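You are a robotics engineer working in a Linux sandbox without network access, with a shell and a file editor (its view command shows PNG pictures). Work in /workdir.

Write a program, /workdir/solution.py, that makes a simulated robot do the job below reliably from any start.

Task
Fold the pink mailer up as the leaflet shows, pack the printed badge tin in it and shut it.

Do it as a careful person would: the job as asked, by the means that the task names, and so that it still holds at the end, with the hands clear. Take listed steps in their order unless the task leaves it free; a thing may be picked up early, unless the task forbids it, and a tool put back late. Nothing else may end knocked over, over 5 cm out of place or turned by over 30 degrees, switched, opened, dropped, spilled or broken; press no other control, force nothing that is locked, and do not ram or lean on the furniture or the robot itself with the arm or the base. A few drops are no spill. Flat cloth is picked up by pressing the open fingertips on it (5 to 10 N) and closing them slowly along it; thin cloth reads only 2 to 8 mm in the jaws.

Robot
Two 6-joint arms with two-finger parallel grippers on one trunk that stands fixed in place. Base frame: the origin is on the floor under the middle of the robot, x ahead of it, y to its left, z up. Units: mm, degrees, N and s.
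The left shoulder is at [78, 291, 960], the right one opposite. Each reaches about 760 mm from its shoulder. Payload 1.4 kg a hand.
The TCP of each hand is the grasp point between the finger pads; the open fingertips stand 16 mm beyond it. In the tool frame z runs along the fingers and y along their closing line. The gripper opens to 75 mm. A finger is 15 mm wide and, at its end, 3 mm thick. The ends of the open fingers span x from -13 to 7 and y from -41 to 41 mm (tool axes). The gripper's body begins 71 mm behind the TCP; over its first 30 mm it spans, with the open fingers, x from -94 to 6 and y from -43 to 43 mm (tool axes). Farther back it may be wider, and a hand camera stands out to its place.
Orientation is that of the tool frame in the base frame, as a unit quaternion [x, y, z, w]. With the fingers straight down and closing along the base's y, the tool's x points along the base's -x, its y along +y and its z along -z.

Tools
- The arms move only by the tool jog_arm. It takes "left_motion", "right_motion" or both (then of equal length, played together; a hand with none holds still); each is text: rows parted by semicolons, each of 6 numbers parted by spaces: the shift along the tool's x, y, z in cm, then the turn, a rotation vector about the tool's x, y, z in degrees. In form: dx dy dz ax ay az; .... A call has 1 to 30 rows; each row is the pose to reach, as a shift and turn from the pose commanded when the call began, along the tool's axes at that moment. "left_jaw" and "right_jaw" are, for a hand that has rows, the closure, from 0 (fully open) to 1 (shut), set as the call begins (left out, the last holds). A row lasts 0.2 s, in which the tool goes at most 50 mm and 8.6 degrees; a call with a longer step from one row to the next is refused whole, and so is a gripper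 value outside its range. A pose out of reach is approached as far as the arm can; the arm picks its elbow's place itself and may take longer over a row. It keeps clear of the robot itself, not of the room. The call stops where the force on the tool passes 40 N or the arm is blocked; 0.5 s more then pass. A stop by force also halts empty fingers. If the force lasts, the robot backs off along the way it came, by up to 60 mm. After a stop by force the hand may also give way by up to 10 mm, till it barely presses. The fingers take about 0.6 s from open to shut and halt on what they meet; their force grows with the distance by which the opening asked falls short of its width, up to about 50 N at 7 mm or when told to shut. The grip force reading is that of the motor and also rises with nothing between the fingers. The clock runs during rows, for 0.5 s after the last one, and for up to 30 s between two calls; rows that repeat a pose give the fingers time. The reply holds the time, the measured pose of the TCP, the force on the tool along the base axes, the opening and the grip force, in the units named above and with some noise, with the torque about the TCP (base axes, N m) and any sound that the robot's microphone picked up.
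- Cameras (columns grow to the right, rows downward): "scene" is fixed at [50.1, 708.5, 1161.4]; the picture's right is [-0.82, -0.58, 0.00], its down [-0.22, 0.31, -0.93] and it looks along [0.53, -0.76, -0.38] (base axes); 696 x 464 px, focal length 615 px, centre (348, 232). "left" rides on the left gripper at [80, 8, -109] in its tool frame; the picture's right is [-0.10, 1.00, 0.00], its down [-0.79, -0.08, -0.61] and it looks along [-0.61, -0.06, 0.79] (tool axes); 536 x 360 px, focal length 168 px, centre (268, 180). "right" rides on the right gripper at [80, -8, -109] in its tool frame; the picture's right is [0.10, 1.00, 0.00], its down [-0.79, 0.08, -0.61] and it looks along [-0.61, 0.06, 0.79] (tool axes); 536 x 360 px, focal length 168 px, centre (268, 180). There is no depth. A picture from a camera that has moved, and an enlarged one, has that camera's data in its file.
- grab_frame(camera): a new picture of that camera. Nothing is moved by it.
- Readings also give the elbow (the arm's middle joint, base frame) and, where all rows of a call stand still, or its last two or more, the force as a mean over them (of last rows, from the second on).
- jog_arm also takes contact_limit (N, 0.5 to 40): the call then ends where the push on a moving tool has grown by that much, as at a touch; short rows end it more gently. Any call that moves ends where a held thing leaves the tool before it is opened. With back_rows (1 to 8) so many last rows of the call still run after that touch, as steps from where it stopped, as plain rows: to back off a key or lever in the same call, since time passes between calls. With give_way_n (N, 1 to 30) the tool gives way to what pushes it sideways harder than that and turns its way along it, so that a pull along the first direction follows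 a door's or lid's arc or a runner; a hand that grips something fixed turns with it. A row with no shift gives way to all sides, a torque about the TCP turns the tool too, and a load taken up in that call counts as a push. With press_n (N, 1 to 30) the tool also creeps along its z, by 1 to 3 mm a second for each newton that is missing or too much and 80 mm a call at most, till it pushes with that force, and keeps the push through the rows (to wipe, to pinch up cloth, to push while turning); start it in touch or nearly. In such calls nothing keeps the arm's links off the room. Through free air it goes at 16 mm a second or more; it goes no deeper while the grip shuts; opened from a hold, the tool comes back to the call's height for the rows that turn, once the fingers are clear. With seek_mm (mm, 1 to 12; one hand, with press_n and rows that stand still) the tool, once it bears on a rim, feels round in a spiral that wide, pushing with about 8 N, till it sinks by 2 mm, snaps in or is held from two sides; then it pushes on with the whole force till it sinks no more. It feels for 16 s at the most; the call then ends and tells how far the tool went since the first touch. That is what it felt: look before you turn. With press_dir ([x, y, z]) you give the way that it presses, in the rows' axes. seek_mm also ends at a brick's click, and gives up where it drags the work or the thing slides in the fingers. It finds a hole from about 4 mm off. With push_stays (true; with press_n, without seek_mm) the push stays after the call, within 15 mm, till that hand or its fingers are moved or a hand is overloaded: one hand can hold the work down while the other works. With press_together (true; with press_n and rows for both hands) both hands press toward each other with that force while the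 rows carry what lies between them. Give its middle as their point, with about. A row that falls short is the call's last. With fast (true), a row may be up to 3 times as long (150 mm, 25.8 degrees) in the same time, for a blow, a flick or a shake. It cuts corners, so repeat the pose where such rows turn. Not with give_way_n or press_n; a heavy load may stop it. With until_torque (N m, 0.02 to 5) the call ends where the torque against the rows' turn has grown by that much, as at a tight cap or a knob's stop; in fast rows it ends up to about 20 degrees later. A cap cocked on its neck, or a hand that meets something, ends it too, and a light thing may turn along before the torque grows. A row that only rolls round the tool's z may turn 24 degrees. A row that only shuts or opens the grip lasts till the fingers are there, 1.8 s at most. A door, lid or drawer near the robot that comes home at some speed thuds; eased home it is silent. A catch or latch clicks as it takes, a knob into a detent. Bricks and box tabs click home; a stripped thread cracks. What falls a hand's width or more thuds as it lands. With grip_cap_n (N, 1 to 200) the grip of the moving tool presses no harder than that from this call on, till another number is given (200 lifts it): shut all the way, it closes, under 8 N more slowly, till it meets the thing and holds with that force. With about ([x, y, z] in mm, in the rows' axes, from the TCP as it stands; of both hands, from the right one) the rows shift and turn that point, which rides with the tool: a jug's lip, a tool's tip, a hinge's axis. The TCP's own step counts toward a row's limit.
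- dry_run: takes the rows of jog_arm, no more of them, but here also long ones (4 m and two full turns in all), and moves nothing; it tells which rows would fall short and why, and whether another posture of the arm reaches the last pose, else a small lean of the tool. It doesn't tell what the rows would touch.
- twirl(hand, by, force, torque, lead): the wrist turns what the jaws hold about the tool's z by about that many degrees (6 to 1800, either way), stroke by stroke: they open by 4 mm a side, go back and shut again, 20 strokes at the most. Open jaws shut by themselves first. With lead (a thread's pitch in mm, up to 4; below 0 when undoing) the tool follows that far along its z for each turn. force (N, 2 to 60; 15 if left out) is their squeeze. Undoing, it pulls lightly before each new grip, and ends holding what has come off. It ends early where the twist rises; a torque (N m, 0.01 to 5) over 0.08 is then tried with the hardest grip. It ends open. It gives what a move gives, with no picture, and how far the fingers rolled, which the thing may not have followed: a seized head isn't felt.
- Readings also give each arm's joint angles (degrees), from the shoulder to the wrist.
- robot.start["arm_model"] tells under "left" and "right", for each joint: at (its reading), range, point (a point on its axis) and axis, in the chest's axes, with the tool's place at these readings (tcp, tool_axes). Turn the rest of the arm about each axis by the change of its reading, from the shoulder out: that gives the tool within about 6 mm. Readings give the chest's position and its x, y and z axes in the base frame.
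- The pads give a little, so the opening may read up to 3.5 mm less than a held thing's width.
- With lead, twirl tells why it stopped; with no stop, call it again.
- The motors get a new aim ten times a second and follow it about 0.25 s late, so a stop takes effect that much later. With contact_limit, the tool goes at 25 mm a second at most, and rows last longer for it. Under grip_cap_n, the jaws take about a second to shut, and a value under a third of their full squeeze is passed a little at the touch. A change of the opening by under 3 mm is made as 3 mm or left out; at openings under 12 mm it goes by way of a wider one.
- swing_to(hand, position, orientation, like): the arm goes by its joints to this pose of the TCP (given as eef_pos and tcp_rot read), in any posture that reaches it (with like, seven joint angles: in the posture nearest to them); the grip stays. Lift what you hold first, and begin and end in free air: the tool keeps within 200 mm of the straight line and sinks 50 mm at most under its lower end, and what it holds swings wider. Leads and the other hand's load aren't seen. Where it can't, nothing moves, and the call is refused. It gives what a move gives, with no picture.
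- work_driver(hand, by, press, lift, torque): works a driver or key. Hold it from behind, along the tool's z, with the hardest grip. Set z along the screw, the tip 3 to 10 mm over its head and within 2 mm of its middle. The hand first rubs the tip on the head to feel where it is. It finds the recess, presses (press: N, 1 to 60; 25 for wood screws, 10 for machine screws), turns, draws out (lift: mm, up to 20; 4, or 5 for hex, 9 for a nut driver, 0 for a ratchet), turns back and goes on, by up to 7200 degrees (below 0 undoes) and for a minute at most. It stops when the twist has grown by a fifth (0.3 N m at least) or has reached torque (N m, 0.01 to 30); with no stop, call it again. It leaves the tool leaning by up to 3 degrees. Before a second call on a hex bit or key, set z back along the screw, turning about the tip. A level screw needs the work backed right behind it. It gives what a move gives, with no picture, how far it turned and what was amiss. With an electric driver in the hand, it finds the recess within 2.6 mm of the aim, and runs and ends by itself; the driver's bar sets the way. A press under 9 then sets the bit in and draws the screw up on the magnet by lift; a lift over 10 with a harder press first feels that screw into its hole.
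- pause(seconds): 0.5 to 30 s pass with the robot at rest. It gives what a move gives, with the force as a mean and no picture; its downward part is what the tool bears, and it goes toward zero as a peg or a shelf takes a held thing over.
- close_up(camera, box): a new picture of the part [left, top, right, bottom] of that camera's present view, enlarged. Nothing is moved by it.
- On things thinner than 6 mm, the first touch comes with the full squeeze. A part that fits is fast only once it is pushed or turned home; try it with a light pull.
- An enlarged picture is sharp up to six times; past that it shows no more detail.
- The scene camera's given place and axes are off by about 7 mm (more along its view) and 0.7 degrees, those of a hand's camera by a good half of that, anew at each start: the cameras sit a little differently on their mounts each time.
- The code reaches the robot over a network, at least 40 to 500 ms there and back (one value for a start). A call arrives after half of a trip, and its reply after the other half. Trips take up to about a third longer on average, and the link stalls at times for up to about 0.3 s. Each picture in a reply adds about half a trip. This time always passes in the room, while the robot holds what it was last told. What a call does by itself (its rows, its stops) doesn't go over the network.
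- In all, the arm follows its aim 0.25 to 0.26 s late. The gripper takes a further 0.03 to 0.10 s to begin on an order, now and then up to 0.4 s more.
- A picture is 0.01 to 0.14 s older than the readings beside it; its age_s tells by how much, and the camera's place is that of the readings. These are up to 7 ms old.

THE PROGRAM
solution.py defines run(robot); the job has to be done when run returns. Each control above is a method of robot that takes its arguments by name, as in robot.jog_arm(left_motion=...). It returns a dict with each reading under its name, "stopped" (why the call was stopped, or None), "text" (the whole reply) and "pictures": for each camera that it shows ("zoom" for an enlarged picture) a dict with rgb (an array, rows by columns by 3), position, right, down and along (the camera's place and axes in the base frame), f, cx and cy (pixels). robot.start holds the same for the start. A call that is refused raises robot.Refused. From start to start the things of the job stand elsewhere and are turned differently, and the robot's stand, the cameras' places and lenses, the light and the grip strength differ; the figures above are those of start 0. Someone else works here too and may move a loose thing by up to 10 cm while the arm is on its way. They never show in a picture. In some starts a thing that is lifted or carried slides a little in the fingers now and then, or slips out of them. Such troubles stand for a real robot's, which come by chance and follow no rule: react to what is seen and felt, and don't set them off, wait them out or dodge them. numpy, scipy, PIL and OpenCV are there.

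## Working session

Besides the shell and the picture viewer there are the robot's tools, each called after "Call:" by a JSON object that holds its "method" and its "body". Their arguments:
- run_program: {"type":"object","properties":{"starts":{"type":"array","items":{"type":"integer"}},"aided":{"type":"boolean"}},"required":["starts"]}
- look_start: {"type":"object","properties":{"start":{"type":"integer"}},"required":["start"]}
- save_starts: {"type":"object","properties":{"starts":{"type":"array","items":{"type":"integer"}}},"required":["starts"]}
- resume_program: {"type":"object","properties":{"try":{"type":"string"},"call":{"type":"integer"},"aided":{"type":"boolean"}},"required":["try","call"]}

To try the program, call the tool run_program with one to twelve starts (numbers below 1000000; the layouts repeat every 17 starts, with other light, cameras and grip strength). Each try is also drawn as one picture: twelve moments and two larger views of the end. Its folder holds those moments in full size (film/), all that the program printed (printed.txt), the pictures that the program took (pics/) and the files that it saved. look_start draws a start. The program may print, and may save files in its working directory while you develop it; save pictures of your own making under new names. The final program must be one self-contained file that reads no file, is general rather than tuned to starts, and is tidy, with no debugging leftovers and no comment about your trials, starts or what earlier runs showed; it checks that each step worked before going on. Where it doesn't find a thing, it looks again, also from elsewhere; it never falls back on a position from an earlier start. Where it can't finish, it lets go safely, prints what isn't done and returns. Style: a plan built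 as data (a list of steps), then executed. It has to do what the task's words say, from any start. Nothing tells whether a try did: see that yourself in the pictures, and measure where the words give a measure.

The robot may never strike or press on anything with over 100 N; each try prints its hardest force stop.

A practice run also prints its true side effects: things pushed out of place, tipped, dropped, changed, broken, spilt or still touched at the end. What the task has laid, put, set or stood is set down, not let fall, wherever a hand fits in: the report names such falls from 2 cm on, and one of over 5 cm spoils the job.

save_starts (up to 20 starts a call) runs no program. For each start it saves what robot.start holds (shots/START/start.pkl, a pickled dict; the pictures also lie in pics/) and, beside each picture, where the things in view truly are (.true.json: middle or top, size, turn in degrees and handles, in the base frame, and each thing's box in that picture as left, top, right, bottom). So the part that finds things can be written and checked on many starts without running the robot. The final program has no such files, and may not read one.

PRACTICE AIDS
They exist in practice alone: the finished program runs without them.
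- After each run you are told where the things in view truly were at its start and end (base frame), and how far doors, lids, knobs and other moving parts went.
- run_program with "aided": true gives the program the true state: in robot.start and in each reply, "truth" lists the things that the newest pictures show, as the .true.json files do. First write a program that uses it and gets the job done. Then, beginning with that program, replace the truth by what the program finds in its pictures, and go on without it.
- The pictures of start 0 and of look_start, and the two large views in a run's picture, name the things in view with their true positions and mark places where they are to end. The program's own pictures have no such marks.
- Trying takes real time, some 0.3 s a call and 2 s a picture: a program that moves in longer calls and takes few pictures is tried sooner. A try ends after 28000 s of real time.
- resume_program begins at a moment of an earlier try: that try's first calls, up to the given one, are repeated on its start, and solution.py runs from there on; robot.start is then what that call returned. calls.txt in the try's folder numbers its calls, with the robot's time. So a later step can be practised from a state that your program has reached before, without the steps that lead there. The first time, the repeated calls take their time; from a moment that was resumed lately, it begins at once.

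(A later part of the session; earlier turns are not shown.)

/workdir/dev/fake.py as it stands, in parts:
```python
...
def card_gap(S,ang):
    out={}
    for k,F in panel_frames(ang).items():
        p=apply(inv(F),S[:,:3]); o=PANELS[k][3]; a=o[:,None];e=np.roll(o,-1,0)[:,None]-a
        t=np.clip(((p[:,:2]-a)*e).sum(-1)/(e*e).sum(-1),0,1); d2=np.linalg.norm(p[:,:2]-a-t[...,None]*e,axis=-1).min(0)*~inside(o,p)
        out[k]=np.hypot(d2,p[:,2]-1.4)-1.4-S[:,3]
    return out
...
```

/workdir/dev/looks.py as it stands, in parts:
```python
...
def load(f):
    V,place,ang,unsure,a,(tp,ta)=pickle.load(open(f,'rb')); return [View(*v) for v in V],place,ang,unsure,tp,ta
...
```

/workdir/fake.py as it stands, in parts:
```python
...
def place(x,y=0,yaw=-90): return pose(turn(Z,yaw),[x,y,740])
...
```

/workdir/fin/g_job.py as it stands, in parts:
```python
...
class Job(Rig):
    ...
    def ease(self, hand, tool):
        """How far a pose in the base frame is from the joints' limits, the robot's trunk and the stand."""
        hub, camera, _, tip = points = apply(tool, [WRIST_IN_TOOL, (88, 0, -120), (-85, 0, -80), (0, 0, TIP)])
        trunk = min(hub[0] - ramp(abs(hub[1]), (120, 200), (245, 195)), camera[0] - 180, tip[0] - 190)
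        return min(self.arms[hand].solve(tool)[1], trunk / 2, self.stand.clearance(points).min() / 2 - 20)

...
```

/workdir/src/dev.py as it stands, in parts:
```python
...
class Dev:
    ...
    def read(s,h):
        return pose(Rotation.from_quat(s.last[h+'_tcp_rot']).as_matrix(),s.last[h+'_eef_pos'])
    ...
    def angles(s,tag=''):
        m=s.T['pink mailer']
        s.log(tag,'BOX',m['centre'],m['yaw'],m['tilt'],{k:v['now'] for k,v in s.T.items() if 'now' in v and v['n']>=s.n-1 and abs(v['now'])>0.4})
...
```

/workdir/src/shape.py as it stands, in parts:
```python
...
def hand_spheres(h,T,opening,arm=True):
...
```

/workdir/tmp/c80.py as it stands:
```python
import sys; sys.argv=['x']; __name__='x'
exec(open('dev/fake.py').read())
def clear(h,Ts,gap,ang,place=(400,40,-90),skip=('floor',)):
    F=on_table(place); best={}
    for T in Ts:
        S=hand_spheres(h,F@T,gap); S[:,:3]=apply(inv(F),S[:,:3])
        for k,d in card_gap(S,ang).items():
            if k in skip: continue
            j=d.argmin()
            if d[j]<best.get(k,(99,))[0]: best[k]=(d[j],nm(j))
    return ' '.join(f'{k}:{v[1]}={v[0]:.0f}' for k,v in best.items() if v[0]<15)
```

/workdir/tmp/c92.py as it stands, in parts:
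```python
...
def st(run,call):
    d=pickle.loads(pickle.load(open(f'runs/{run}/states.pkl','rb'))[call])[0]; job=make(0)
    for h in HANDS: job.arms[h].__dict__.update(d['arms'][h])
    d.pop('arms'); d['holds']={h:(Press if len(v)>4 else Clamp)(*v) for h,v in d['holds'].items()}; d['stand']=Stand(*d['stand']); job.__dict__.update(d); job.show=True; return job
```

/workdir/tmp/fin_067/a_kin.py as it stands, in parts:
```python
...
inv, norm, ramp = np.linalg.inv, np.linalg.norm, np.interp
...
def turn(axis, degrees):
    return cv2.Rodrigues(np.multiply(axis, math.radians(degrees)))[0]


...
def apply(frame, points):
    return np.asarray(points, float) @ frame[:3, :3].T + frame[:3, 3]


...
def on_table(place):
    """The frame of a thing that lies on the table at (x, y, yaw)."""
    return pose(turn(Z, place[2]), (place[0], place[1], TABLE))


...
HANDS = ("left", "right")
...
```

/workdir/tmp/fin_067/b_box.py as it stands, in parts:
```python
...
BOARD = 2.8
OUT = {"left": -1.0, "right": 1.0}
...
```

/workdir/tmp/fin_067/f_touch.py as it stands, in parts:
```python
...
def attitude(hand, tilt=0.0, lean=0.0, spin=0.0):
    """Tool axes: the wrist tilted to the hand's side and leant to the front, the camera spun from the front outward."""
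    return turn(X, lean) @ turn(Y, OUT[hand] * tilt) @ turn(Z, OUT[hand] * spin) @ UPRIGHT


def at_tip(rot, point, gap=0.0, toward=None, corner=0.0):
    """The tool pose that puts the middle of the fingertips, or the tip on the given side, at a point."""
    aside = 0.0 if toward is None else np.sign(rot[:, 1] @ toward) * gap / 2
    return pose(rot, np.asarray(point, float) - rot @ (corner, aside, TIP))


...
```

```bash
cd /workdir && ls && ls fin && wc -l fin/*.py
```

```text
__pycache__
calib1.py
calib2.py
calib3.py
crop.py
dev
exp
fake.py
fin
fitbody.py
fitbody2.py
last.sh
mk.sh
mont.py
pics
res.sh
runs
shots
sites.py
solution.py
src
start0
tmp
util.py
a_kin.py
b_box.py
c_arm.py
d_see.py
e_find.py
f_touch.py
g_job.py
h_lay.py
i_hold.py
j_walls.py
k_lid.py
z_plan.py
  165 fin/a_kin.py
  117 fin/b_box.py
  177 fin/c_arm.py
  184 fin/d_see.py
  166 fin/e_find.py
   43 fin/f_touch.py
  120 fin/g_job.py
  237 fin/h_lay.py
   96 fin/i_hold.py
  346 fin/j_walls.py
  181 fin/k_lid.py
   82 fin/z_plan.py
 1914 total
```

```bash
cd /workdir && cat fin/c_arm.py fin/h_lay.py
```

```text
# ---------------------------------------------------------------- moving the arms

STIFFNESS = np.array([80, 80, 80, 10, 10, 10.0])
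PLAY, DROP = np.array([0.17, 0, 0, 0, 0.05, 0.04]), np.array([0, 0, 0, 0.11, 0.07, 0])
# An arm's errors: its joints' offsets, their sag under the hand's weight, the shoulder's shift, the camera's mount.
OFFSET, SAG, SHIFT, MOUNT = slice(0, 6), slice(6, 12), slice(12, 15), slice(15, 21)
ERRORS = np.r_[np.zeros(7), 0.11, 0.1, 0.33, 0.29, np.zeros(10)]
ERRORS_SPREAD = np.r_[[0.5, 0.7, 0.7, 2, 2, 2], [0.01, 0.05, 0.05, 0.15, 0.15, 0.01],
                      [7, 5, 1.5], [3, 3, 6, 0.4, 0.4, 0.4]]
Move = namedtuple("Move", "path gap push", defaults=(None, None, None))
Shot = namedtuple("Shot", "hand q way mount picture")


class Setback(Exception):
    """A step did not go as it should."""


def weight_levers(hand, q):
    return jacobian(hand, q, (-40, 0, -115)) @ -Z / 100


def bend(hand, q, way, errors):
    """By how much the joints truly differ from their readings, having last turned the given ways."""
    levers = weight_levers(hand, q)
    return errors[OFFSET] + errors[SAG] * levers + DROP * np.tanh(30 * levers) - PLAY * way


def true_tool(hand, q, way, errors):
    return shifted(arm_points(hand, q + bend(hand, q, way, errors))[-1], *errors[SHIFT])


def true_camera(shot, errors):
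    return true_tool(shot.hand, shot.q, shot.way, errors) @ shot.mount @ from_six(errors[MOUNT])


class Arm:
    """One arm: where it is truly meant to be and how it pushes, and the orders that bring that about."""

    def __init__(self, hand, reply):
        self.hand, self.errors, self.way, self.gripping = hand, ERRORS, np.zeros(6), False
        self.take(reply)
        self.settle(self.reading)

    def take(self, reply):
        rot = Rotation.from_quat(reply[self.hand + "_tcp_rot"]).as_matrix()
        self.reading = pose(rot, reply[self.hand + "_eef_pos"])
        self.q = joints(self.hand, self.reading)[0]
        self.gap, self.angles = reply[self.hand + "_finger_gap"], list(reply[self.hand + "_joint angles"])

    def settle(self, ordered):
        self.ordered, self.aim, self.push = ordered, self.tool, np.zeros(3)

    @property
    def tool(self):
        return true_tool(self.hand, self.q, self.way, self.errors)

    def solve(self, tool):
        return joints(self.hand, shifted(tool, *-self.errors[SHIFT]))

    def order(self, tool, push):
        """The pose to ask for so that the soft, rubbing joints bring the tool here and push so hard."""
        q = self.solve(tool)[0]
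        self.way = np.clip(self.way + (q - self.solve(self.aim)[0]) / 0.08, -1, 1)
        friction = np.r_[0.26, 0.22 * abs(weight_levers(self.hand, q)[1:3]), 0.45, 0.45, 0.42]
        load = np.degrees(jacobian(self.hand, q) @ push / 1000 / STIFFNESS)
        asked = q - bend(self.hand, q, self.way, self.errors) + friction * self.way + load
        self.ordered = arm_points(self.hand, np.clip(asked, *(JOINT_RANGE + (1, -1)).T))[-1]
        self.aim, self.push = tool, push
        return self.ordered


def camera_of(picture):
    axes = Rotation.from_matrix(np.column_stack([picture[key] for key in ("right", "down", "along")]))
    return pose(axes.as_matrix(), picture["position"])


def row_text(shift):
    six = to_six(shift)
    return " ".join(f"{value:.4f}" for value in (*six[:3] / 10, *six[3:]))


def padded(items, count):
    return list(items) + [items[-1]] * (count - len(items))


class Rig:
    """The robot, moved by true poses in the base frame."""

    def __init__(self, robot):
        self.robot, self.clicks = robot, 0
        self.arms = {hand: Arm(hand, robot.start) for hand in HANDS}

    def take(self, reply):
        """Notes a reply's readings and sounds; gives why the call was cut short, if it was."""
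        lines = reply["text"].splitlines()
        self.clicks += sum(line.count("click") for line in lines if line.startswith("heard"))
        for arm in self.arms.values():
            arm.take(reply)
        return reply["stopped"] or "".join(line for line in lines if "out of reach" in line)

    def play(self, moves, mm=20, **options):
        """Takes one hand or both along paths, by at most so many millimetres a row, with a push for each pose."""
        count = max(3 if move.path is None else len(move.path) for move in moves.values())
        courses = {}
        for hand, (path, _, push) in moves.items():
            arm = self.arms[hand]
            pushes = np.reshape(arm.push if push is None else push, (-1, 3))
            courses[hand] = ([arm.aim] + padded(path or [arm.aim], count), [arm.push] + padded(pushes, count))
        rows = []
        for i in range(count):
            parts = int(max(max(*apart(*path[i:i + 2]) / (mm, 6.5), norm(push[i + 1] - push[i]) / 2.5)
                            for path, push in courses.values())) + 1
            rows += [{hand: (between(*path[i:i + 2], t), push[i] + (push[i + 1] - push[i]) * t)
                      for hand, (path, push) in courses.items()} for t in np.arange(1, parts + 1) / parts]
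        orders = [{hand: self.arms[hand].ordered for hand in moves}]
        orders += [{hand: self.arms[hand].order(*row[hand]) for hand in moves} for row in rows]
        for hand, move in moves.items():
            if move.gap is not None:
                options[hand + "_jaw"], self.arms[hand].gripping = float(1 - move.gap / FULL_GAP), False
        self.send(orders, **options)

    def send(self, orders, patience=3, **options):
        """Asks for poses one after the other, from the first, which is the one last asked for."""
        rows = orders[:1]
        for last, order in zip(orders, orders[1:]):
            parts = int(max(max(apart(last[hand], order[hand]) / (48, 8.4)) for hand in order)) + 1
            rows += [{hand: between(last[hand], order[hand], (k + 1) / parts) for hand in order} for k in range(parts)]
        while len(rows) > 1:
            motions = {hand + "_motion": ";".join(row_text(inv(start) @ row[hand]) for row in rows[1:31])
                       for hand, start in rows[0].items()}
            trouble = self.take(self.robot.jog_arm(**motions, **options))
            # The robot also takes card that merely gives way between the fingers for a thing that has left them.
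            lost = re.search(r"row (\d+) \((left|right) hand\): the held thing left", trouble)
            if lost and patience and not self.arms[lost[2]].gripping:
                options.pop("grip_cap_n", None)
                return self.send(self.resumed(rows[int(lost[1]):] or rows[-1:]), patience - 1, **options)
            if trouble:
                self.anchor()
                raise Setback(trouble)
            rows = rows[30:]

    def rebase(self):
        """Orders both hands to where they are, so that they stop pushing; gives the poses that rows then count from."""
        poses = {}
        for hand, arm in self.arms.items():
            poses[hand] = arm.reading
            with contextlib.suppress(self.robot.Refused):
                self.take(self.robot.swing_to(hand=hand, position=arm.reading[:3, 3].tolist(), like=arm.angles,
                                              orientation=Rotation.from_matrix(arm.reading[:3, :3]).as_quat().tolist()))
        return poses

    def resumed(self, rows):
        """Leads both hands gently from where a stop has left them back to their work, and on through these rows."""
        start, ends = self.rebase(), {hand: arm.ordered for hand, arm in self.arms.items()}
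        rows = [{**ends, **row} for row in rows]
        return [{hand: between(start[hand], rows[0][hand], k / 6) for hand in HANDS} for k in range(6)] + rows

    def anchor(self):
        """Drops what both hands were aiming at, so that they go on from where they are."""
        for hand, ordered in self.rebase().items():
            self.arms[hand].settle(ordered)

    def shoot(self, hand):
        arm, picture = self.arms[hand], self.robot.grab_frame(camera=hand)["pictures"][hand]
        return Shot(hand, arm.q, arm.way, inv(arm.reading) @ camera_of(picture), picture)

    def balls(self):
        return np.vstack([arm_balls(hand, arm.tool, arm.gap) for hand, arm in self.arms.items()])

    def view(self, shot):
        return View(shot.picture, true_camera(shot, self.arms[shot.hand].errors), self.balls())

    def scene_view(self):
        picture = self.robot.grab_frame(camera="scene")["pictures"]["scene"]
        return View(picture, camera_of(picture), self.balls())


# ---------------------------------------------------------------- looking round and laying the work out

BENCHES = [(370, 70, -90), (370, 200, -90), (400, -60, -90), (420, 110, -90)]
SURVEY = [(200, -20, 200, 0, 5, 60), (150, -20, 180, 25, 20, 90), (130, 10, 150, 30, -10, 20),
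          (150, 10, 150, 5, 25, 0), (170, -30, 120, 35, -8, 100), (210, 0, 120, -10, 12, 80)]
PIVOT = np.array([0, 47.0, 0])


def calibrate(job, bench):
    """Sights the flat blank from many sides, which tells the errors of both arms; gives the views."""
    shots, views = [], []
    job.anchor()
    for values in SURVEY:
        job.play({hand: Move(job.route(hand, on_table(bench) @ stance(hand, *values)), 0) for hand in HANDS}, 40)
        shots += [job.shoot(hand) for hand in HANDS]
        views += [job.view(shot) for shot in shots[-2:]]
    place = find_blank(views + [job.scene_view()])
    sightings = [seen for seen in map(sight_blank, shots, views, itertools.repeat(place)) if seen]
    if min(sum(seen.shot.hand == hand for seen in sightings) for hand in HANDS) < 3:
        raise Setback("the flat mailer's outline is not clear")
    errors, places, misfit = fit_errors(job.rounds + [sightings], job.round_places + [place])
    if misfit > 2:
        raise Setback("the views of the mailer disagree")
    job.rounds, job.round_places, job.place = job.rounds + [sightings], places, places[-1]
    job.angles = dict.fromkeys(CREASES, 0.0)
    for hand, arm in job.arms.items():
        arm.errors = errors[hand]
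        arm.aim = arm.tool
    for shot, view in zip(shots, views):
        view.camera = true_camera(shot, errors[shot.hand])
    return views


def survey(job):
    views = calibrate(job, BENCHES[job.attempt % len(BENCHES)])
    job.stand, job.tin = find_stand(views, job.place), find_tin(views, (420, 0), 450)
    if job.tin is None:
        raise Setback("the tin is not to be seen")
    job.front_edge = find_table_edge(views, 0, job.place[0] - 30, (-200, 400))
    job.right_edge = find_table_edge(views, 1, job.tin[1] - 55, (job.front_edge + 20, 700))
    choose_sites(job)


def recalibrate(job):
    calibrate(job, (370, np.clip(job.place[1], 0, 80), -90))


def off_stand(job, place):
    """A place of the flat blank, drawn toward the robot as far as the stand demands."""
    room = -apply(inv(job.stand.frame) @ on_table(place), RIM)[:, 0].max()
    return np.asarray(place, float) - X * max(0, 3 - room) / job.stand.frame[0, 0]


def choose_flat_site(job):
    """Where the back wall is to be raised: the floor on the table, and room for both hands."""
    poses, x = Rehearsal(job, BACK_WALL_STEPS).poses[::2], max(345, job.front_edge + 78)

    def cost(site):
        return abs(site - (x, 40, -87)) @ (1 / 20, 1 / 20, 1 / 3)

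    sites = [site if job.stand.clearance(apply(on_table(site), RIM)).min() > 20 else off_stand(job, site)
             for site in np.mgrid[x - 60:x + 1:20, -160:321:20, -99:-62:4].reshape(3, -1).T]
    best = (-math.inf, None)
    for site in sorted(sites, key=cost):
        if 8 - cost(site) < best[0]:
            break
        ease = min(8, *(job.ease(hand, on_table(site) @ tool) for hand, tool in poses))
        best = max(best, (ease - cost(site), site), key=lambda option: option[0])
    return best[1]


def choose_sites(job):
    """Where the blank is to be turned square, where its back wall is to be raised, and where the box is to be built."""
    job.flat_site = x, y, yaw = choose_flat_site(job)
    job.turning_site = off_stand(job, (x, max(y, 40), yaw))
    job.box_site = np.array([max(400, job.front_edge + 115), 40, -90])


def drag_course(job):
    """Places of the flat blank on its way to lying square, clear of the stand: first as it shifts, then as it turns."""
    first, last = (np.r_[apply(on_table(place), PIVOT)[:2], place[2]] for place in (job.place, job.turning_site))
    middle = np.r_[last[:2], first[2]]
    return [[off_stand(job, place - turn(Z, place[2]) @ PIVOT)
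             for place in np.linspace(a, b, int(norm((b - a) / (15, 15, 5))) + 2)[1:]]
            for a, b in ((first, middle), (middle, last))]


def drag(job, spots, course, force=8):
    """Presses a fingertip of one hand or both on spots of the card and takes it over the table through these places."""
    paths = {}
    for hand, spot in spots.items():
        tips = [apply(on_table(place), spot + (BOARD + 3) * Z) for place in [job.place, *course]]
        rots = [turn(Z, -90) @ attitude(hand, tilt, lean, 90) for tilt in (28, 42) for lean in (0, -10, 10, 20)]
        rot = max(rots, key=lambda rot: min(12, *(job.ease(hand, at_tip(rot, tip)) for tip in tips)))
        paths[hand] = [at_tip(rot, tip) for tip in tips]
    job.play({hand: Move(job.route(hand, shifted(path[0], 0, 0, 40), EARLY), 0) for hand, path in paths.items()}, 40)
    job.play({hand: Move(path[:1] * 3, push=[NO_PUSH, -force * Z]) for hand, path in paths.items()}, 12)
    job.play({hand: Move(path[1:], push=force * (0.45 * unit(np.diff(path, axis=0)[:, :3, 3]) - Z))
              for hand, path in paths.items()}, 10)
    job.place = course[-1]
    job.play({hand: Move([path[-1], path[-1], shifted(path[-1], 0, 0, 40)], push=[-force * Z, NO_PUSH])
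              for hand, path in paths.items()}, 14)


def turning_spot(hand, yaw):
    """A spot well on the card, as far to a hand's side of the pivot as can be when the blank is turned so."""
    spots = [PIVOT + radius * turn(Z, -yaw) @ Y * SIDE[hand] for radius in range(130, 60, -5)]
    patch = np.mgrid[-10:11:2, -10:11:2, 0:1].reshape(3, -1).T
    return next(spot for spot in spots if (panel_at(spot + patch) >= 0).all())


def lay_out(job):
    shift, swing = drag_course(job)
    if norm(shift[-1] - job.place) > 45:
        drag(job, {"left" if job.place[1] + shift[-1][1] > 0 else "right": 0.75 * PIVOT}, shift)
    else:
        swing = swing[:math.ceil(len(swing) / math.ceil(len(swing) / 13))]
        drag(job, {hand: turning_spot(hand, (job.place[2] + swing[-1][2]) / 2) for hand in HANDS}, shift + swing)
    job.look()


def slide_past_stand(job):
    way_round = [off_stand(job, job.flat_site)] * int(job.place[1] - job.flat_site[1] > 40)
    drag(job, {hand: turning_spot(hand, -90) for hand in HANDS}, way_round + [job.flat_site])
    job.look()


def slide_forward(job):
    drag(job, {hand: (OUT[hand] * 132, -25, 0) for hand in HANDS}, np.linspace(job.place, job.box_site, 8)[1:])
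    job.look()


def close_to(place, site):
    return (abs(place - site) < (12, 22, 5)).all()


def lies_at(site):
    return lambda job: close_to(job.place, getattr(job, site))


# ---------------------------------------------------------------- the tin

def tin_room(job):
    """Gives, for a place of the tin, how far it is from all that the mailer and the hands will pass over."""
    lane = np.mgrid[0:251:10, -120:71:10, 0:1].reshape(3, -1).T
    places = sum(drag_course(job), [off_stand(job, job.flat_site), job.flat_site])
    busy = np.vstack([apply(on_table(place), RIM[RIM_OUTERMOST]) for place in places]
                     + [apply(on_table(job.box_site), lane)])
    return lambda tin: (abs(apply(inv(on_table(tin)), busy)[:, :2]) - TIN[:2] / 2).max(1).min()


def tin_grip(job, leans, *places):
    """The easiest grip on the tin, in its own frame, for taking it between places, with its ease."""
    grips = [at_tip(turn(Z, half) @ attitude("right", tilt, lean, 90), (0, 0, 9))
             for half, tilt, lean in itertools.product((0, 180), (-10, 5, 20, 35), leans)]
    eases = [min(job.ease("right", shifted(on_table(place) @ grip, 0, 0, z)) for place in places for z in (0, 60))
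             for grip in grips]
    return max(zip(eases, grips), key=lambda option: min(option[0], 10) + option[0] / 50 - 30 * abs(option[1][2, 1]))


def seek_tin(job):
    views = []
    for y in (0, -120, 120):
        point = (np.clip(job.tin[0] - 60, 340, 430), np.clip(job.tin[1] + y, -380, -150), TABLE + 150)
        job.play({"right": Move(job.route("right", at_tip(turn(Z, y / 4) @ HAND_DOWN, point)), FULL_GAP)}, 40)
        views.append(job.view(job.shoot("right")))
        tin = find_tin(views, job.tin[:2], 140 * len(views))
        if tin is not None:
            job.tin = tin
            return
    raise Setback("the tin is not to be seen")


def take_tin(job, place, leans):
    """Grips the tin so that it can be set down at a place, either way round; gives the tool's pose there."""
    for _ in range(4):
        goals = sorted((np.add(place, half * Z) for half in (0, 180)), key=lambda goal: -cos(goal[2] - job.tin[2]))
        options = [(*tin_grip(job, leans, job.tin, goal), goal) for goal in goals]
        ease, grip, goal = max(options, key=lambda option: min(option[0], 10))
        if ease < 1:
            raise Setback("the tin is out of reach")
        tool = inv(job.frame) @ on_table(job.tin) @ grip
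        job.travel("right", shifted(tool, 0, 0, 60), FULL_GAP)
        seen = find_tin([job.view(job.shoot("right"))], job.tin[:2], 130)
        if seen is None:
            seek_tin(job)
            continue
        off, job.tin = seen - job.tin, seen
        if norm(off[:2]) < 5 and abs(sin(off[2])) < 0.09:
            job.move("right", tool, mm=12)
            job.move("right", gap=TIN[1] - 5)
            check_tin_held(job)
            job.arms["right"].gripping = True
            return inv(job.frame) @ on_table(goal) @ grip
    raise Setback("the tin doesn't stay where it is seen")


def check_tin_held(job):
    if not -3 < job.arms["right"].gap - TIN[1] < 4:
        raise Setback("the tin is not in the fingers")


def carry_tin(job, *path):
    """Takes the gripped tin along a path and sets it down at its end."""
    arm = job.arms["right"]
    grip = inv(arm.aim) @ on_table(job.tin)
    try:
        for tool in path:
            job.play({"right": Move(job.route("right", job.frame @ tool))})
            check_tin_held(job)
    finally:
        tin = arm.tool @ grip
        job.tin = np.r_[tin[:2, 3], math.degrees(math.atan2(tin[1, 0], tin[0, 0]))]
    job.move("right", push=-3 * Z)
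    job.move("right", gap=TIN[1] + 9, push=NO_PUSH)
    job.lift("right", 80)


def park_tin(job):
    room = tin_room(job)

    def merit(place):
        corners = apply(on_table(place), TIN_RIM[:, :3])
        return min(room(place), job.stand.clearance(corners).min() - 15, corners[:, 1].min() - job.right_edge,
                   corners[:, 0].min() - job.front_edge, 30) - norm(np.subtract(place[:2], (470, -250))) / 20

    if job.attempt:
        seek_tin(job)
    if room(job.tin) < 15:
        x, y, _ = max(itertools.product(range(330, 551, 15), range(-380, -179, 15), [90]), key=merit)
        goal = take_tin(job, (x, y, 90), (0, -12, 12))
        carry_tin(job, shifted(job.here("right"), 0, 0, 14), shifted(goal, 0, 0, 14), goal)
        seek_tin(job)
    if room(job.tin) < 5:
        raise Setback("the tin is still in the way")
```

```bash
cd /workdir && cat fin/z_plan.py fin/g_job.py; cat tmp/c106.py
```

```text
# ---------------------------------------------------------------- the plan

# A step's goal is a test, or the ranges in which creases have to rest; a step without one checks itself.
Step = namedtuple("Step", "name hold act arguments goal tries", defaults=((), None, 3))
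ON_FLOOR, ON_FLAP = Press("right", 65, -20, 60, 42, 0, 24), Press("right", 170, 0, 72, 35, 0, 28)
BY_BACK_WALL = Press("right", 45, 27, 13, 38, 13, 26)
INSIDE = {hand: Press(hand, 42, -8, 30, 30, 7, 16) for hand in HANDS}
CLAMP = {hand: Clamp(hand, 28, 12) for hand in HANDS}
BACK_WALL_STEPS = [
    Step("lift the back wall", ON_FLOOR, lever_wall, ("left", "back", 64, -14, 48), {"back": (20, 100)}, 5),
    Step("raise the back wall", ON_FLOOR, raise_back_wall, ("left",), {"back": (42, 100)}),
    Step("crease the back wall", ON_FLAP, crease_back_wall, ("left",), {"back": (80, 100)}, 4),
]
PLAN = [
    Step("find the mailer, the tin and the leaflet", None, survey, tries=4),
    Step("set the tin aside", None, park_tin, tries=5),
    Step("lay the blank square before the robot", None, lay_out, (), lies_at("turning_site"), 9),
    Step("give the blank room beside the leaflet", None, slide_past_stand, (), lies_at("flat_site")),
    Step("sight the blank where it lies now", None, recalibrate),
    *BACK_WALL_STEPS,
    Step("slide the blank forward", None, slide_forward, (), lies_at("box_site")),
    Step("lift the front wall", BY_BACK_WALL, lever_wall, ("left", "front", 44, 12, 57), {"front": (13, 100)}, 5),
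    Step("raise the front wall", BY_BACK_WALL, push_front_wall, ("left", 92), {"front": (38, 100)}),
    Step("straighten the left front ear", BY_BACK_WALL._replace(force=14), flatten_ear, ("left",),
         {"left front ear": (-20, 10)}),
    Step("crease the front wall", BY_BACK_WALL, crease_front_wall, ("left",), {"front": (80, 100)}, 4),
    *(Step(f"fold the {hand} {wall} ear in", INSIDE[OTHER[hand]], fold_ear, (hand, wall),
           {f"{hand} {wall} ear": (83, 110)}) for hand in HANDS for wall in ("front", "back")),
    Step("square the walls", INSIDE["left"], square_walls, ("right",), {"front": (78, 95), "back": (78, 95)}),
    *(Step(f"lift the {hand} side flap", None, rock, (hand,), {hand + " outer": (15, 100)}) for hand in HANDS),
    *(Step(f"roll the {hand} side over the ears and lock it", INSIDE[OTHER[hand]], close_side, (hand,),
           side_locked(hand), 4) for hand in ("right", "left")),
    Step("pack the tin", None, pack_tin, tries=4),
    *(step for hand, site in (("left", (388, 41, -84)), ("right", (380, -40, -96))) for step in (
        Step(f"bring the {hand} wing within reach", CLAMP[OTHER[hand]], carry_box, site),
        Step(f"bend the {hand} wing", CLAMP[OTHER[hand]], bend_wing, (hand,), {hand + " wing": (48, 100)}),
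        Step(f"crease the {hand} wing", CLAMP[OTHER[hand]], crease_wing, (hand,), {hand + " wing": (84, 105)}))),
    Step("bend the tuck flap", CLAMP["left"], bend_tuck, ("right",), {"tuck": (14, 100)}),
    Step("crease the tuck flap", CLAMP["left"], crease_tuck, ("right",), {"tuck": (64, 100)}),
    Step("bring the box between the hands", CLAMP["left"], carry_box, (390, 0, -94)),
    Step("crease the lid", None, crease_lid, ("right",), {"lid": (28, 100)}),
    Step("tuck the flap in", None, shut_lid, ("right",), {"lid": (70, 100)}),
    Step("press the lid home", None, press_lid_home, ("left",), {"lid": (88, 100)}, 5),
    Step("take the hands away", None, Job.withdraw, (HANDS, LOOKOUTS[-1])),
]


def reached(job, goal):
    if callable(goal):
        return goal(job)
    return all(low <= job.angles[crease] <= high for crease, (low, high) in goal.items())


def carry_out(job, step):
    """Works at a step until its goal is seen to be reached."""
    trouble = "it doesn't stay as it should"
    for job.attempt in range(step.tries):
        if step.goal and reached(job, step.goal):
            return
        try:
            keep_hold(job, step.hold)
            step.act(job, *step.arguments)
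            if not step.goal or reached(job, step.goal):
                return
        except (Setback, job.robot.Refused) as setback:
            trouble = setback
            job.let_go()
            if job.front_edge is not None:
                job.look()
    raise Setback(trouble)


def run(robot):
    job = Job(robot)
    for number, step in enumerate(PLAN):
        try:
            carry_out(job, step)
        except (Setback, robot.Refused) as setback:
            job.let_go()
            print(f"Stopped: {setback}. Not done: " + "; ".join(left.name for left in PLAN[number:]) + ".")
            return
    print("The mailer is folded, packed and shut.")
# ---------------------------------------------------------------- the robot at work

NO_PUSH = np.zeros(3)
EARLY, LATE = (0, 0.375), (0.625, 1)
# Stances from which a hand's camera sees the mailer: out to its side, y, z, tilt, lean, spin.
LOOKOUTS = [(200, -25, 140, 10, 30, 20), (205, 0, 150, 16, 5, 85), (180, 20, 110, 25, 12, 45),
            (220, -10, 190, 0, 22, 55)]
LEVEL_WITH_LID, FACING_WING = (160, 10, 70, 52, 0, 90), (85, -25, 140, 10, 28, 0)


class Job(Rig):
    """The robot with what it knows of the table, the tin and the mailer; it moves in the mailer's frame."""

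    def __init__(self, robot):
        super().__init__(robot)
        self.place, self.angles, self.unsure, self.locked = None, dict.fromkeys(CREASES, 0.0), {}, {}
        self.tin = self.stand = self.front_edge = self.right_edge = None
        self.turning_site = self.flat_site = self.box_site = None
        self.rounds, self.round_places, self.holds, self.attempt = [], [], {}, 0

    @property
    def frame(self):
        return on_table(self.place)

    @property
    def bench(self):
        """A frame at the mailer that is square to the robot and within reach of both hands."""
        return on_table((np.clip(self.place[0], 350, 430), np.clip(self.place[1], -280, 280), -90))

    def here(self, hand):
        return inv(self.frame) @ self.arms[hand].aim

    def move(self, hand, *path, gap=None, push=None, mm=20, **options):
        push = None if push is None else np.asarray(push) @ self.frame[:3, :3].T
        self.play({hand: Move([self.frame @ tool for tool in path] or None, gap, push)}, mm, **options)

    def route(self, hand, goal, turning=(0, 1)):
        """A straight way for the fingertips to a pose in the base frame; the hand turns over the given part of it."""
        arm, shares = self.arms[hand], np.arange(1, 8) / 8
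        first, last = arm.solve(arm.aim)[0], arm.solve(goal)[0]
        return [at_tip(arm_points(hand, first + (last - first) * ramp(share, turning, (0, 1)))[-1][:3, :3],
                       tip_of(arm.aim) * (1 - share) + tip_of(goal) * share) for share in shares] + [goal, goal]

    def travel(self, hand, tool, gap):
        self.play({hand: Move(self.route(hand, self.frame @ tool, EARLY), gap)}, 40)

    def ease(self, hand, tool):
        """How far a pose in the base frame is from the joints' limits, the robot's trunk and the stand."""
        hub, camera, _, tip = points = apply(tool, [WRIST_IN_TOOL, (88, 0, -120), (-85, 0, -80), (0, 0, TIP)])
        trunk = min(hub[0] - ramp(abs(hub[1]), (120, 200), (245, 195)), camera[0] - 180, tip[0] - 190)
        return min(self.arms[hand].solve(tool)[1], trunk / 2, self.stand.clearance(points).min() / 2 - 20)

    def withdraw(self, hands, lookout):
        goals = {hand: self.bench @ stance(hand, *lookout) for hand in hands}
        gap = FULL_GAP if lookout == FACING_WING else 0
        self.play({hand: Move(self.route(hand, goal, LATE), gap) for hand, goal in goals.items()}, 40)
        if any((apart(goal, self.arms[hand].tool) > (10, 4)).any() for hand, goal in goals.items()):
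            self.anchor()

    def views(self, hands, lookout):
        self.withdraw(hands, lookout)
        return [self.view(self.shoot(hand)) for hand in hands]

    def expect(self, crease, low, likely, high):
        """Notes where a crease may be at the next look."""
        self.expect_one_of((crease,), [likely, *steps(low, high, 2 if crease in ("back", "lid") else 4)])

    def expect_one_of(self, creases, options):
        """Notes the angles that some creases may have together at the next look, the likeliest first."""
        self.unsure[creases] = [dict(zip(creases, np.atleast_1d(option))) for option in options]

    def likely_angles(self):
        return {**self.angles, **{crease: a for options in self.unsure.values() for crease, a in options[0].items()}}

    def best_lookouts(self):
        if self.angles["lid"] > 65:
            return [LEVEL_WITH_LID, *LOOKOUTS[1:]]
        if any((hand + " wing",) in self.unsure for hand in HANDS) and self.holds:
            return [FACING_WING, *LOOKOUTS[2:]]
        return LOOKOUTS[1:]

    def look(self):
        """Finds the mailer's place and creases anew with the free hands; where it isn't seen, from elsewhere too."""
        self.angles, hands = self.likely_angles(), [hand for hand in HANDS if hand not in self.holds]
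        views, lookouts, unsure = self.views(hands, LOOKOUTS[0]), self.best_lookouts(), []
        for number, (span, enough) in enumerate(((24, 0.8), (48, 0.76), (120, 0.7))):
            views += self.views(hands, lookouts[number])
            if self.angles["back"] < 10:
                self.place, span = find_blank(views) if number else self.place, 32
            elif number:
                unsure = [[{crease: a + off} for off in range(-28, 21, 4)]
                          for crease, a in self.angles.items() if crease not in self.locked]
            place, angles, share = fit_mailer(views, self.place, self.angles, [*self.unsure.values(), *unsure], span)
            if share > enough:
                self.place, self.angles, self.unsure = place, {**angles, **self.locked}, {}
                return
        raise Setback("the mailer is not to be seen as expected")

    def sweep(self, hand, tool_at, start, end, push_at=lambda angle: NO_PUSH, step=5, dwell=0):
        """Follows tool poses and pushes that are given for each angle, and stays so many rows at the end."""
        angles = [*steps(start, end, step)] + [end] * dwell
        self.move(hand, *map(tool_at, angles), push=[*map(push_at, angles)], mm=1.6 * step)

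    def lift(self, hand, height, gap=None):
        aim = self.arms[hand].aim
        self.play({hand: Move([aim, shifted(aim, 0, 0, max(0, TABLE + height - tip_of(aim)[2]))], gap, NO_PUSH)}, 12)

    def let_go(self):
        """Frees both hands from whatever they touch."""
        gaps, self.holds = {hand: hold.gap for hand, hold in self.holds.items()}, {}
        for hand, arm in self.arms.items():
            for act in (lambda: self.play({hand: Move(push=NO_PUSH)}),
                        lambda: self.play({hand: Move(gap=gaps.get(hand, FULL_GAP))}, grip_cap_n=200),
                        lambda: self.play({hand: Move([backed(arm.aim, 40 * (tip_of(arm.aim)[2] < TABLE + 135))])}, 12),
                        lambda: self.lift(hand, 80)):
                with contextlib.suppress(Setback, self.robot.Refused):
                    act()
        self.anchor()


exec(open('tmp/c92.py').read())
import collections
W=collections.OrderedDict()
def audit(job,moves,mm=20,**kw):
    fr=sys._getframe(1); sw=False
    while fr.f_code.co_name in ('move','travel','lift','sweep','<lambda>','pinch'): sw|=fr.f_code.co_name=='sweep'; fr=fr.f_back
    job.clicks+=1; job.after|=sw
    ang=job.likely_angles() if job.after else job.angles
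    for h,m in moves.items():
        arm=job.arms[h]
        if m.gap is not None: arm.gap=max(2.6,m.gap if m.gap!=50 else 54)
        for T in m.path or []:
            k=int(max(apart(arm.aim,T)/(10,8)))+1
            for j in range(0 if sw else k):
                S=hand_spheres(h,between(arm.aim,T,(j+1)/k),arm.gap); S[:,:3]=apply(inv(job.frame),S[:,:3])
                for p,d in card_gap(S,ang).items():
                    if d.min()<4 and p!='floor':
                        w=W.setdefault((job.n,f'{fr.f_code.co_name}+{fr.f_lineno-fr.f_code.co_firstlineno}'),{}); key=''.join(x[0] for x in p.split())*(' ' in p) or p
                        w[key]=min(w.get(key,(99,)),(d.min(),nm(d.argmin())))
            arm.aim=T
Rig.play=audit
for run in ('068_start51','068_start54','068_start65','066_start40'):
    S=pickle.load(open(f'runs/{run}/states.pkl','rb'))
    for call in S:
        n=pickle.loads(S[call])[1]
        if 5<=n<35:
            job=st(run,call); job.n=n; job.after=False
            try: carry_out(job,PLAN[n])
            except Setback as e: print(run,n,e)
last=None
for (n,w),v in W.items():
    print(f'\nS{n}' if n!=last else ' |',w.split('_')[-1],' '.join(f'{k}:{x[1][0]}{x[0]:.0f}' for k,x in v.items()),end=''); last=n
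```

```bash
cd /workdir && cat tmp/c92.py && cat > tmp/c107.py <<'EOF'
exec(open('tmp/c92.py').read())
import glob
for d in sorted(glob.glob('runs/06[568]_start*')):
    run=d.split('/')[1]
    try: S=pickle.load(open(f'{d}/states.pkl','rb'))
    except Exception as e: continue
    for call in S:
        try: n=pickle.loads(S[call])[1]
        except Exception: break
        if n==8:
            job=st(run,call)
            course=np.linspace(job.place, job.box_site, 8)[1:]
            out=[]
            for hand in HANDS:
                spot=np.array((OUT[hand]*132,-25,0.))
                tips=[apply(on_table(p), spot+(BOARD+3)*Z) for p in [job.place,*course]]
                opts=[]
                for tilt in (28,42):
                    for lean in (0,-10,10,20):
                        rot=turn(Z,-90)@attitude(hand,tilt,lean,90)
                        e=min(12,*(job.ease(hand,at_tip(rot,t)) for t in tips))
                        Sp=hand_spheres(hand,at_tip(rot,tips[0]),2.6); Sp[:,:3]=apply(inv(job.frame),Sp[:,:3])
                        g=min(dd.min() for p,dd in card_gap(Sp,job.angles).items() if 'wing' in p or p in('lid','back') or 'back ear' in p)
                        opts.append((e,tilt,lean,g))
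                b=max(opts,key=lambda o:o[0])
                b2=max([o for o in opts if o[2]>=0],key=lambda o:o[0])
                out.append(f'{hand[0]}: e{b[0]:.0f} t{b[1]} l{b[2]} g{b[3]:.0f} | e{b2[0]:.0f} t{b2[1]} l{b2[2]} g{b2[3]:.0f}')
            print(run,job.place.round(),job.box_site.round(),'back',round(job.angles['back']),'  '.join(out))
            break
EOF
python3 tmp/c107.py
```

```text
exec(open('tmp/c80.py').read())
def st(run,call):
    d=pickle.loads(pickle.load(open(f'runs/{run}/states.pkl','rb'))[call])[0]; job=make(0)
    for h in HANDS: job.arms[h].__dict__.update(d['arms'][h])
    d.pop('arms'); d['holds']={h:(Press if len(v)>4 else Clamp)(*v) for h,v in d['holds'].items()}; d['stand']=Stand(*d['stand']); job.__dict__.update(d); job.show=True; return job
065_start18 [338.  39. -83.] [400  40 -90] back 87 l: e12 t28 l0 g36 | e12 t28 l0 g36  r: e12 t28 l0 g37 | e12 t28 l0 g37
065_start19 [334.  34. -85.] [400  40 -90] back 88 l: e12 t28 l0 g37 | e12 t28 l0 g37  r: e12 t28 l0 g38 | e12 t28 l0 g38
065_start20 [364.  36. -83.] [400  40 -90] back 87 l: e12 t28 l0 g36 | e12 t28 l0 g36  r: e12 t28 l0 g38 | e12 t28 l0 g38
065_start21 [ 284. -115.  -86.] [400  40 -90] back 87 l: e12 t28 l-10 g23 | e2 t28 l0 g42  r: e12 t28 l0 g42 | e12 t28 l0 g42
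065_start23 [374.  46. -90.] [406.  40. -90.] back 87 l: e12 t28 l0 g39 | e12 t28 l0 g39  r: e12 t28 l0 g41 | e12 t28 l0 g41
065_start24 [349.  51. -91.] [400  40 -90] back 87 l: e12 t28 l0 g39 | e12 t28 l0 g39  r: e12 t28 l0 g42 | e12 t28 l0 g42
065_start25 [347.  36. -84.] [400  40 -90] back 88 l: e12 t28 l0 g36 | e12 t28 l0 g36  r: e12 t28 l0 g37 | e12 t28 l0 g37
065_start26 [367.  50. -89.] [402.  40. -90.] back 88 l: e12 t28 l0 g37 | e12 t28 l0 g37  r: e12 t28 l0 g39 | e12 t28 l0 g39
065_start28 [365.  39. -83.] [405.  40. -90.] back 88 l: e12 t28 l0 g36 | e12 t28 l0 g36  r: e12 t28 l0 g37 | e12 t28 l0 g37
065_start31 [379.  40. -84.] [410.  40. -90.] back 87 l: e12 t28 l0 g38 | e12 t28 l0 g38  r: e12 t28 l0 g40 | e12 t28 l0 g40
065_start32 [351.  51. -91.] [400  40 -90] back 88 l: e12 t28 l0 g39 | e12 t28 l0 g39  r: e12 t28 l0 g41 | e12 t28 l0 g41
065_start33 [347.  39. -83.] [400  40 -90] back 88 l: e12 t28 l0 g37 | e12 t28 l0 g37  r: e12 t28 l0 g37 | e12 t28 l0 g37
066_start19 [328.  35. -83.] [400  40 -90] back 88 l: e12 t28 l0 g37 | e12 t28 l0 g37  r: e12 t28 l0 g37 | e12 t28 l0 g37
066_start34 [374.  38. -85.] [407.  40. -90.] back 87 l: e12 t28 l0 g38 | e12 t28 l0 g38  r: e12 t28 l0 g40 | e12 t28 l0 g40
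066_start36 [324.  36. -82.] [400  40 -90] back 87 l: e12 t28 l0 g36 | e12 t28 l0 g36  r: e12 t28 l0 g37 | e12 t28 l0 g37
066_start39 [333.  61. -90.] [400  40 -90] back 87 l: e12 t28 l0 g38 | e12 t28 l0 g38  r: e12 t28 l0 g40 | e12 t28 l0 g40
066_start40 [374.  46. -89.] [407.  40. -90.] back 87 l: e12 t28 l0 g40 | e12 t28 l0 g40  r: e12 t28 l0 g41 | e12 t28 l0 g41
066_start44 [347.  46. -88.] [400  40 -90] back 87 l: e12 t28 l0 g39 | e12 t28 l0 g39  r: e12 t28 l0 g40 | e12 t28 l0 g40
066_start45 [368.  39. -83.] [405.  40. -90.] back 88 l: e12 t28 l0 g36 | e12 t28 l0 g36  r: e12 t28 l0 g38 | e12 t28 l0 g38
066_start46 [348.  49. -91.] [400  40 -90] back 87 l: e12 t28 l0 g40 | e12 t28 l0 g40  r: e12 t28 l0 g42 | e12 t28 l0 g42
066_start47 [350.  50. -91.] [400  40 -90] back 87 l: e12 t28 l0 g40 | e12 t28 l0 g40  r: e12 t28 l0 g43 | e12 t28 l0 g43
066_start49 [349.  48. -90.] [400  40 -90] back 87 l: e12 t28 l0 g40 | e12 t28 l0 g40  r: e12 t28 l0 g42 | e12 t28 l0 g42
066_start50 [345.  37. -83.] [400  40 -90] back 88 l: e12 t28 l0 g36 | e12 t28 l0 g36  r: e12 t28 l0 g37 | e12 t28 l0 g37
068_start51 [374.  39. -84.] [407.  40. -90.] back 87 l: e12 t28 l0 g37 | e12 t28 l0 g37  r: e12 t28 l0 g39 | e12 t28 l0 g39
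068_start54 [365.  36. -83.] [400.  40. -90.] back 87 l: e12 t28 l0 g37 | e12 t28 l0 g37  r: e12 t28 l0 g39 | e12 t28 l0 g39
068_start65 [375.  40. -83.] [408.  40. -90.] back 88 l: e12 t28 l0 g36 | e12 t28 l0 g36  r: e12 t28 l0 g37 | e12 t28 l0 g37
```

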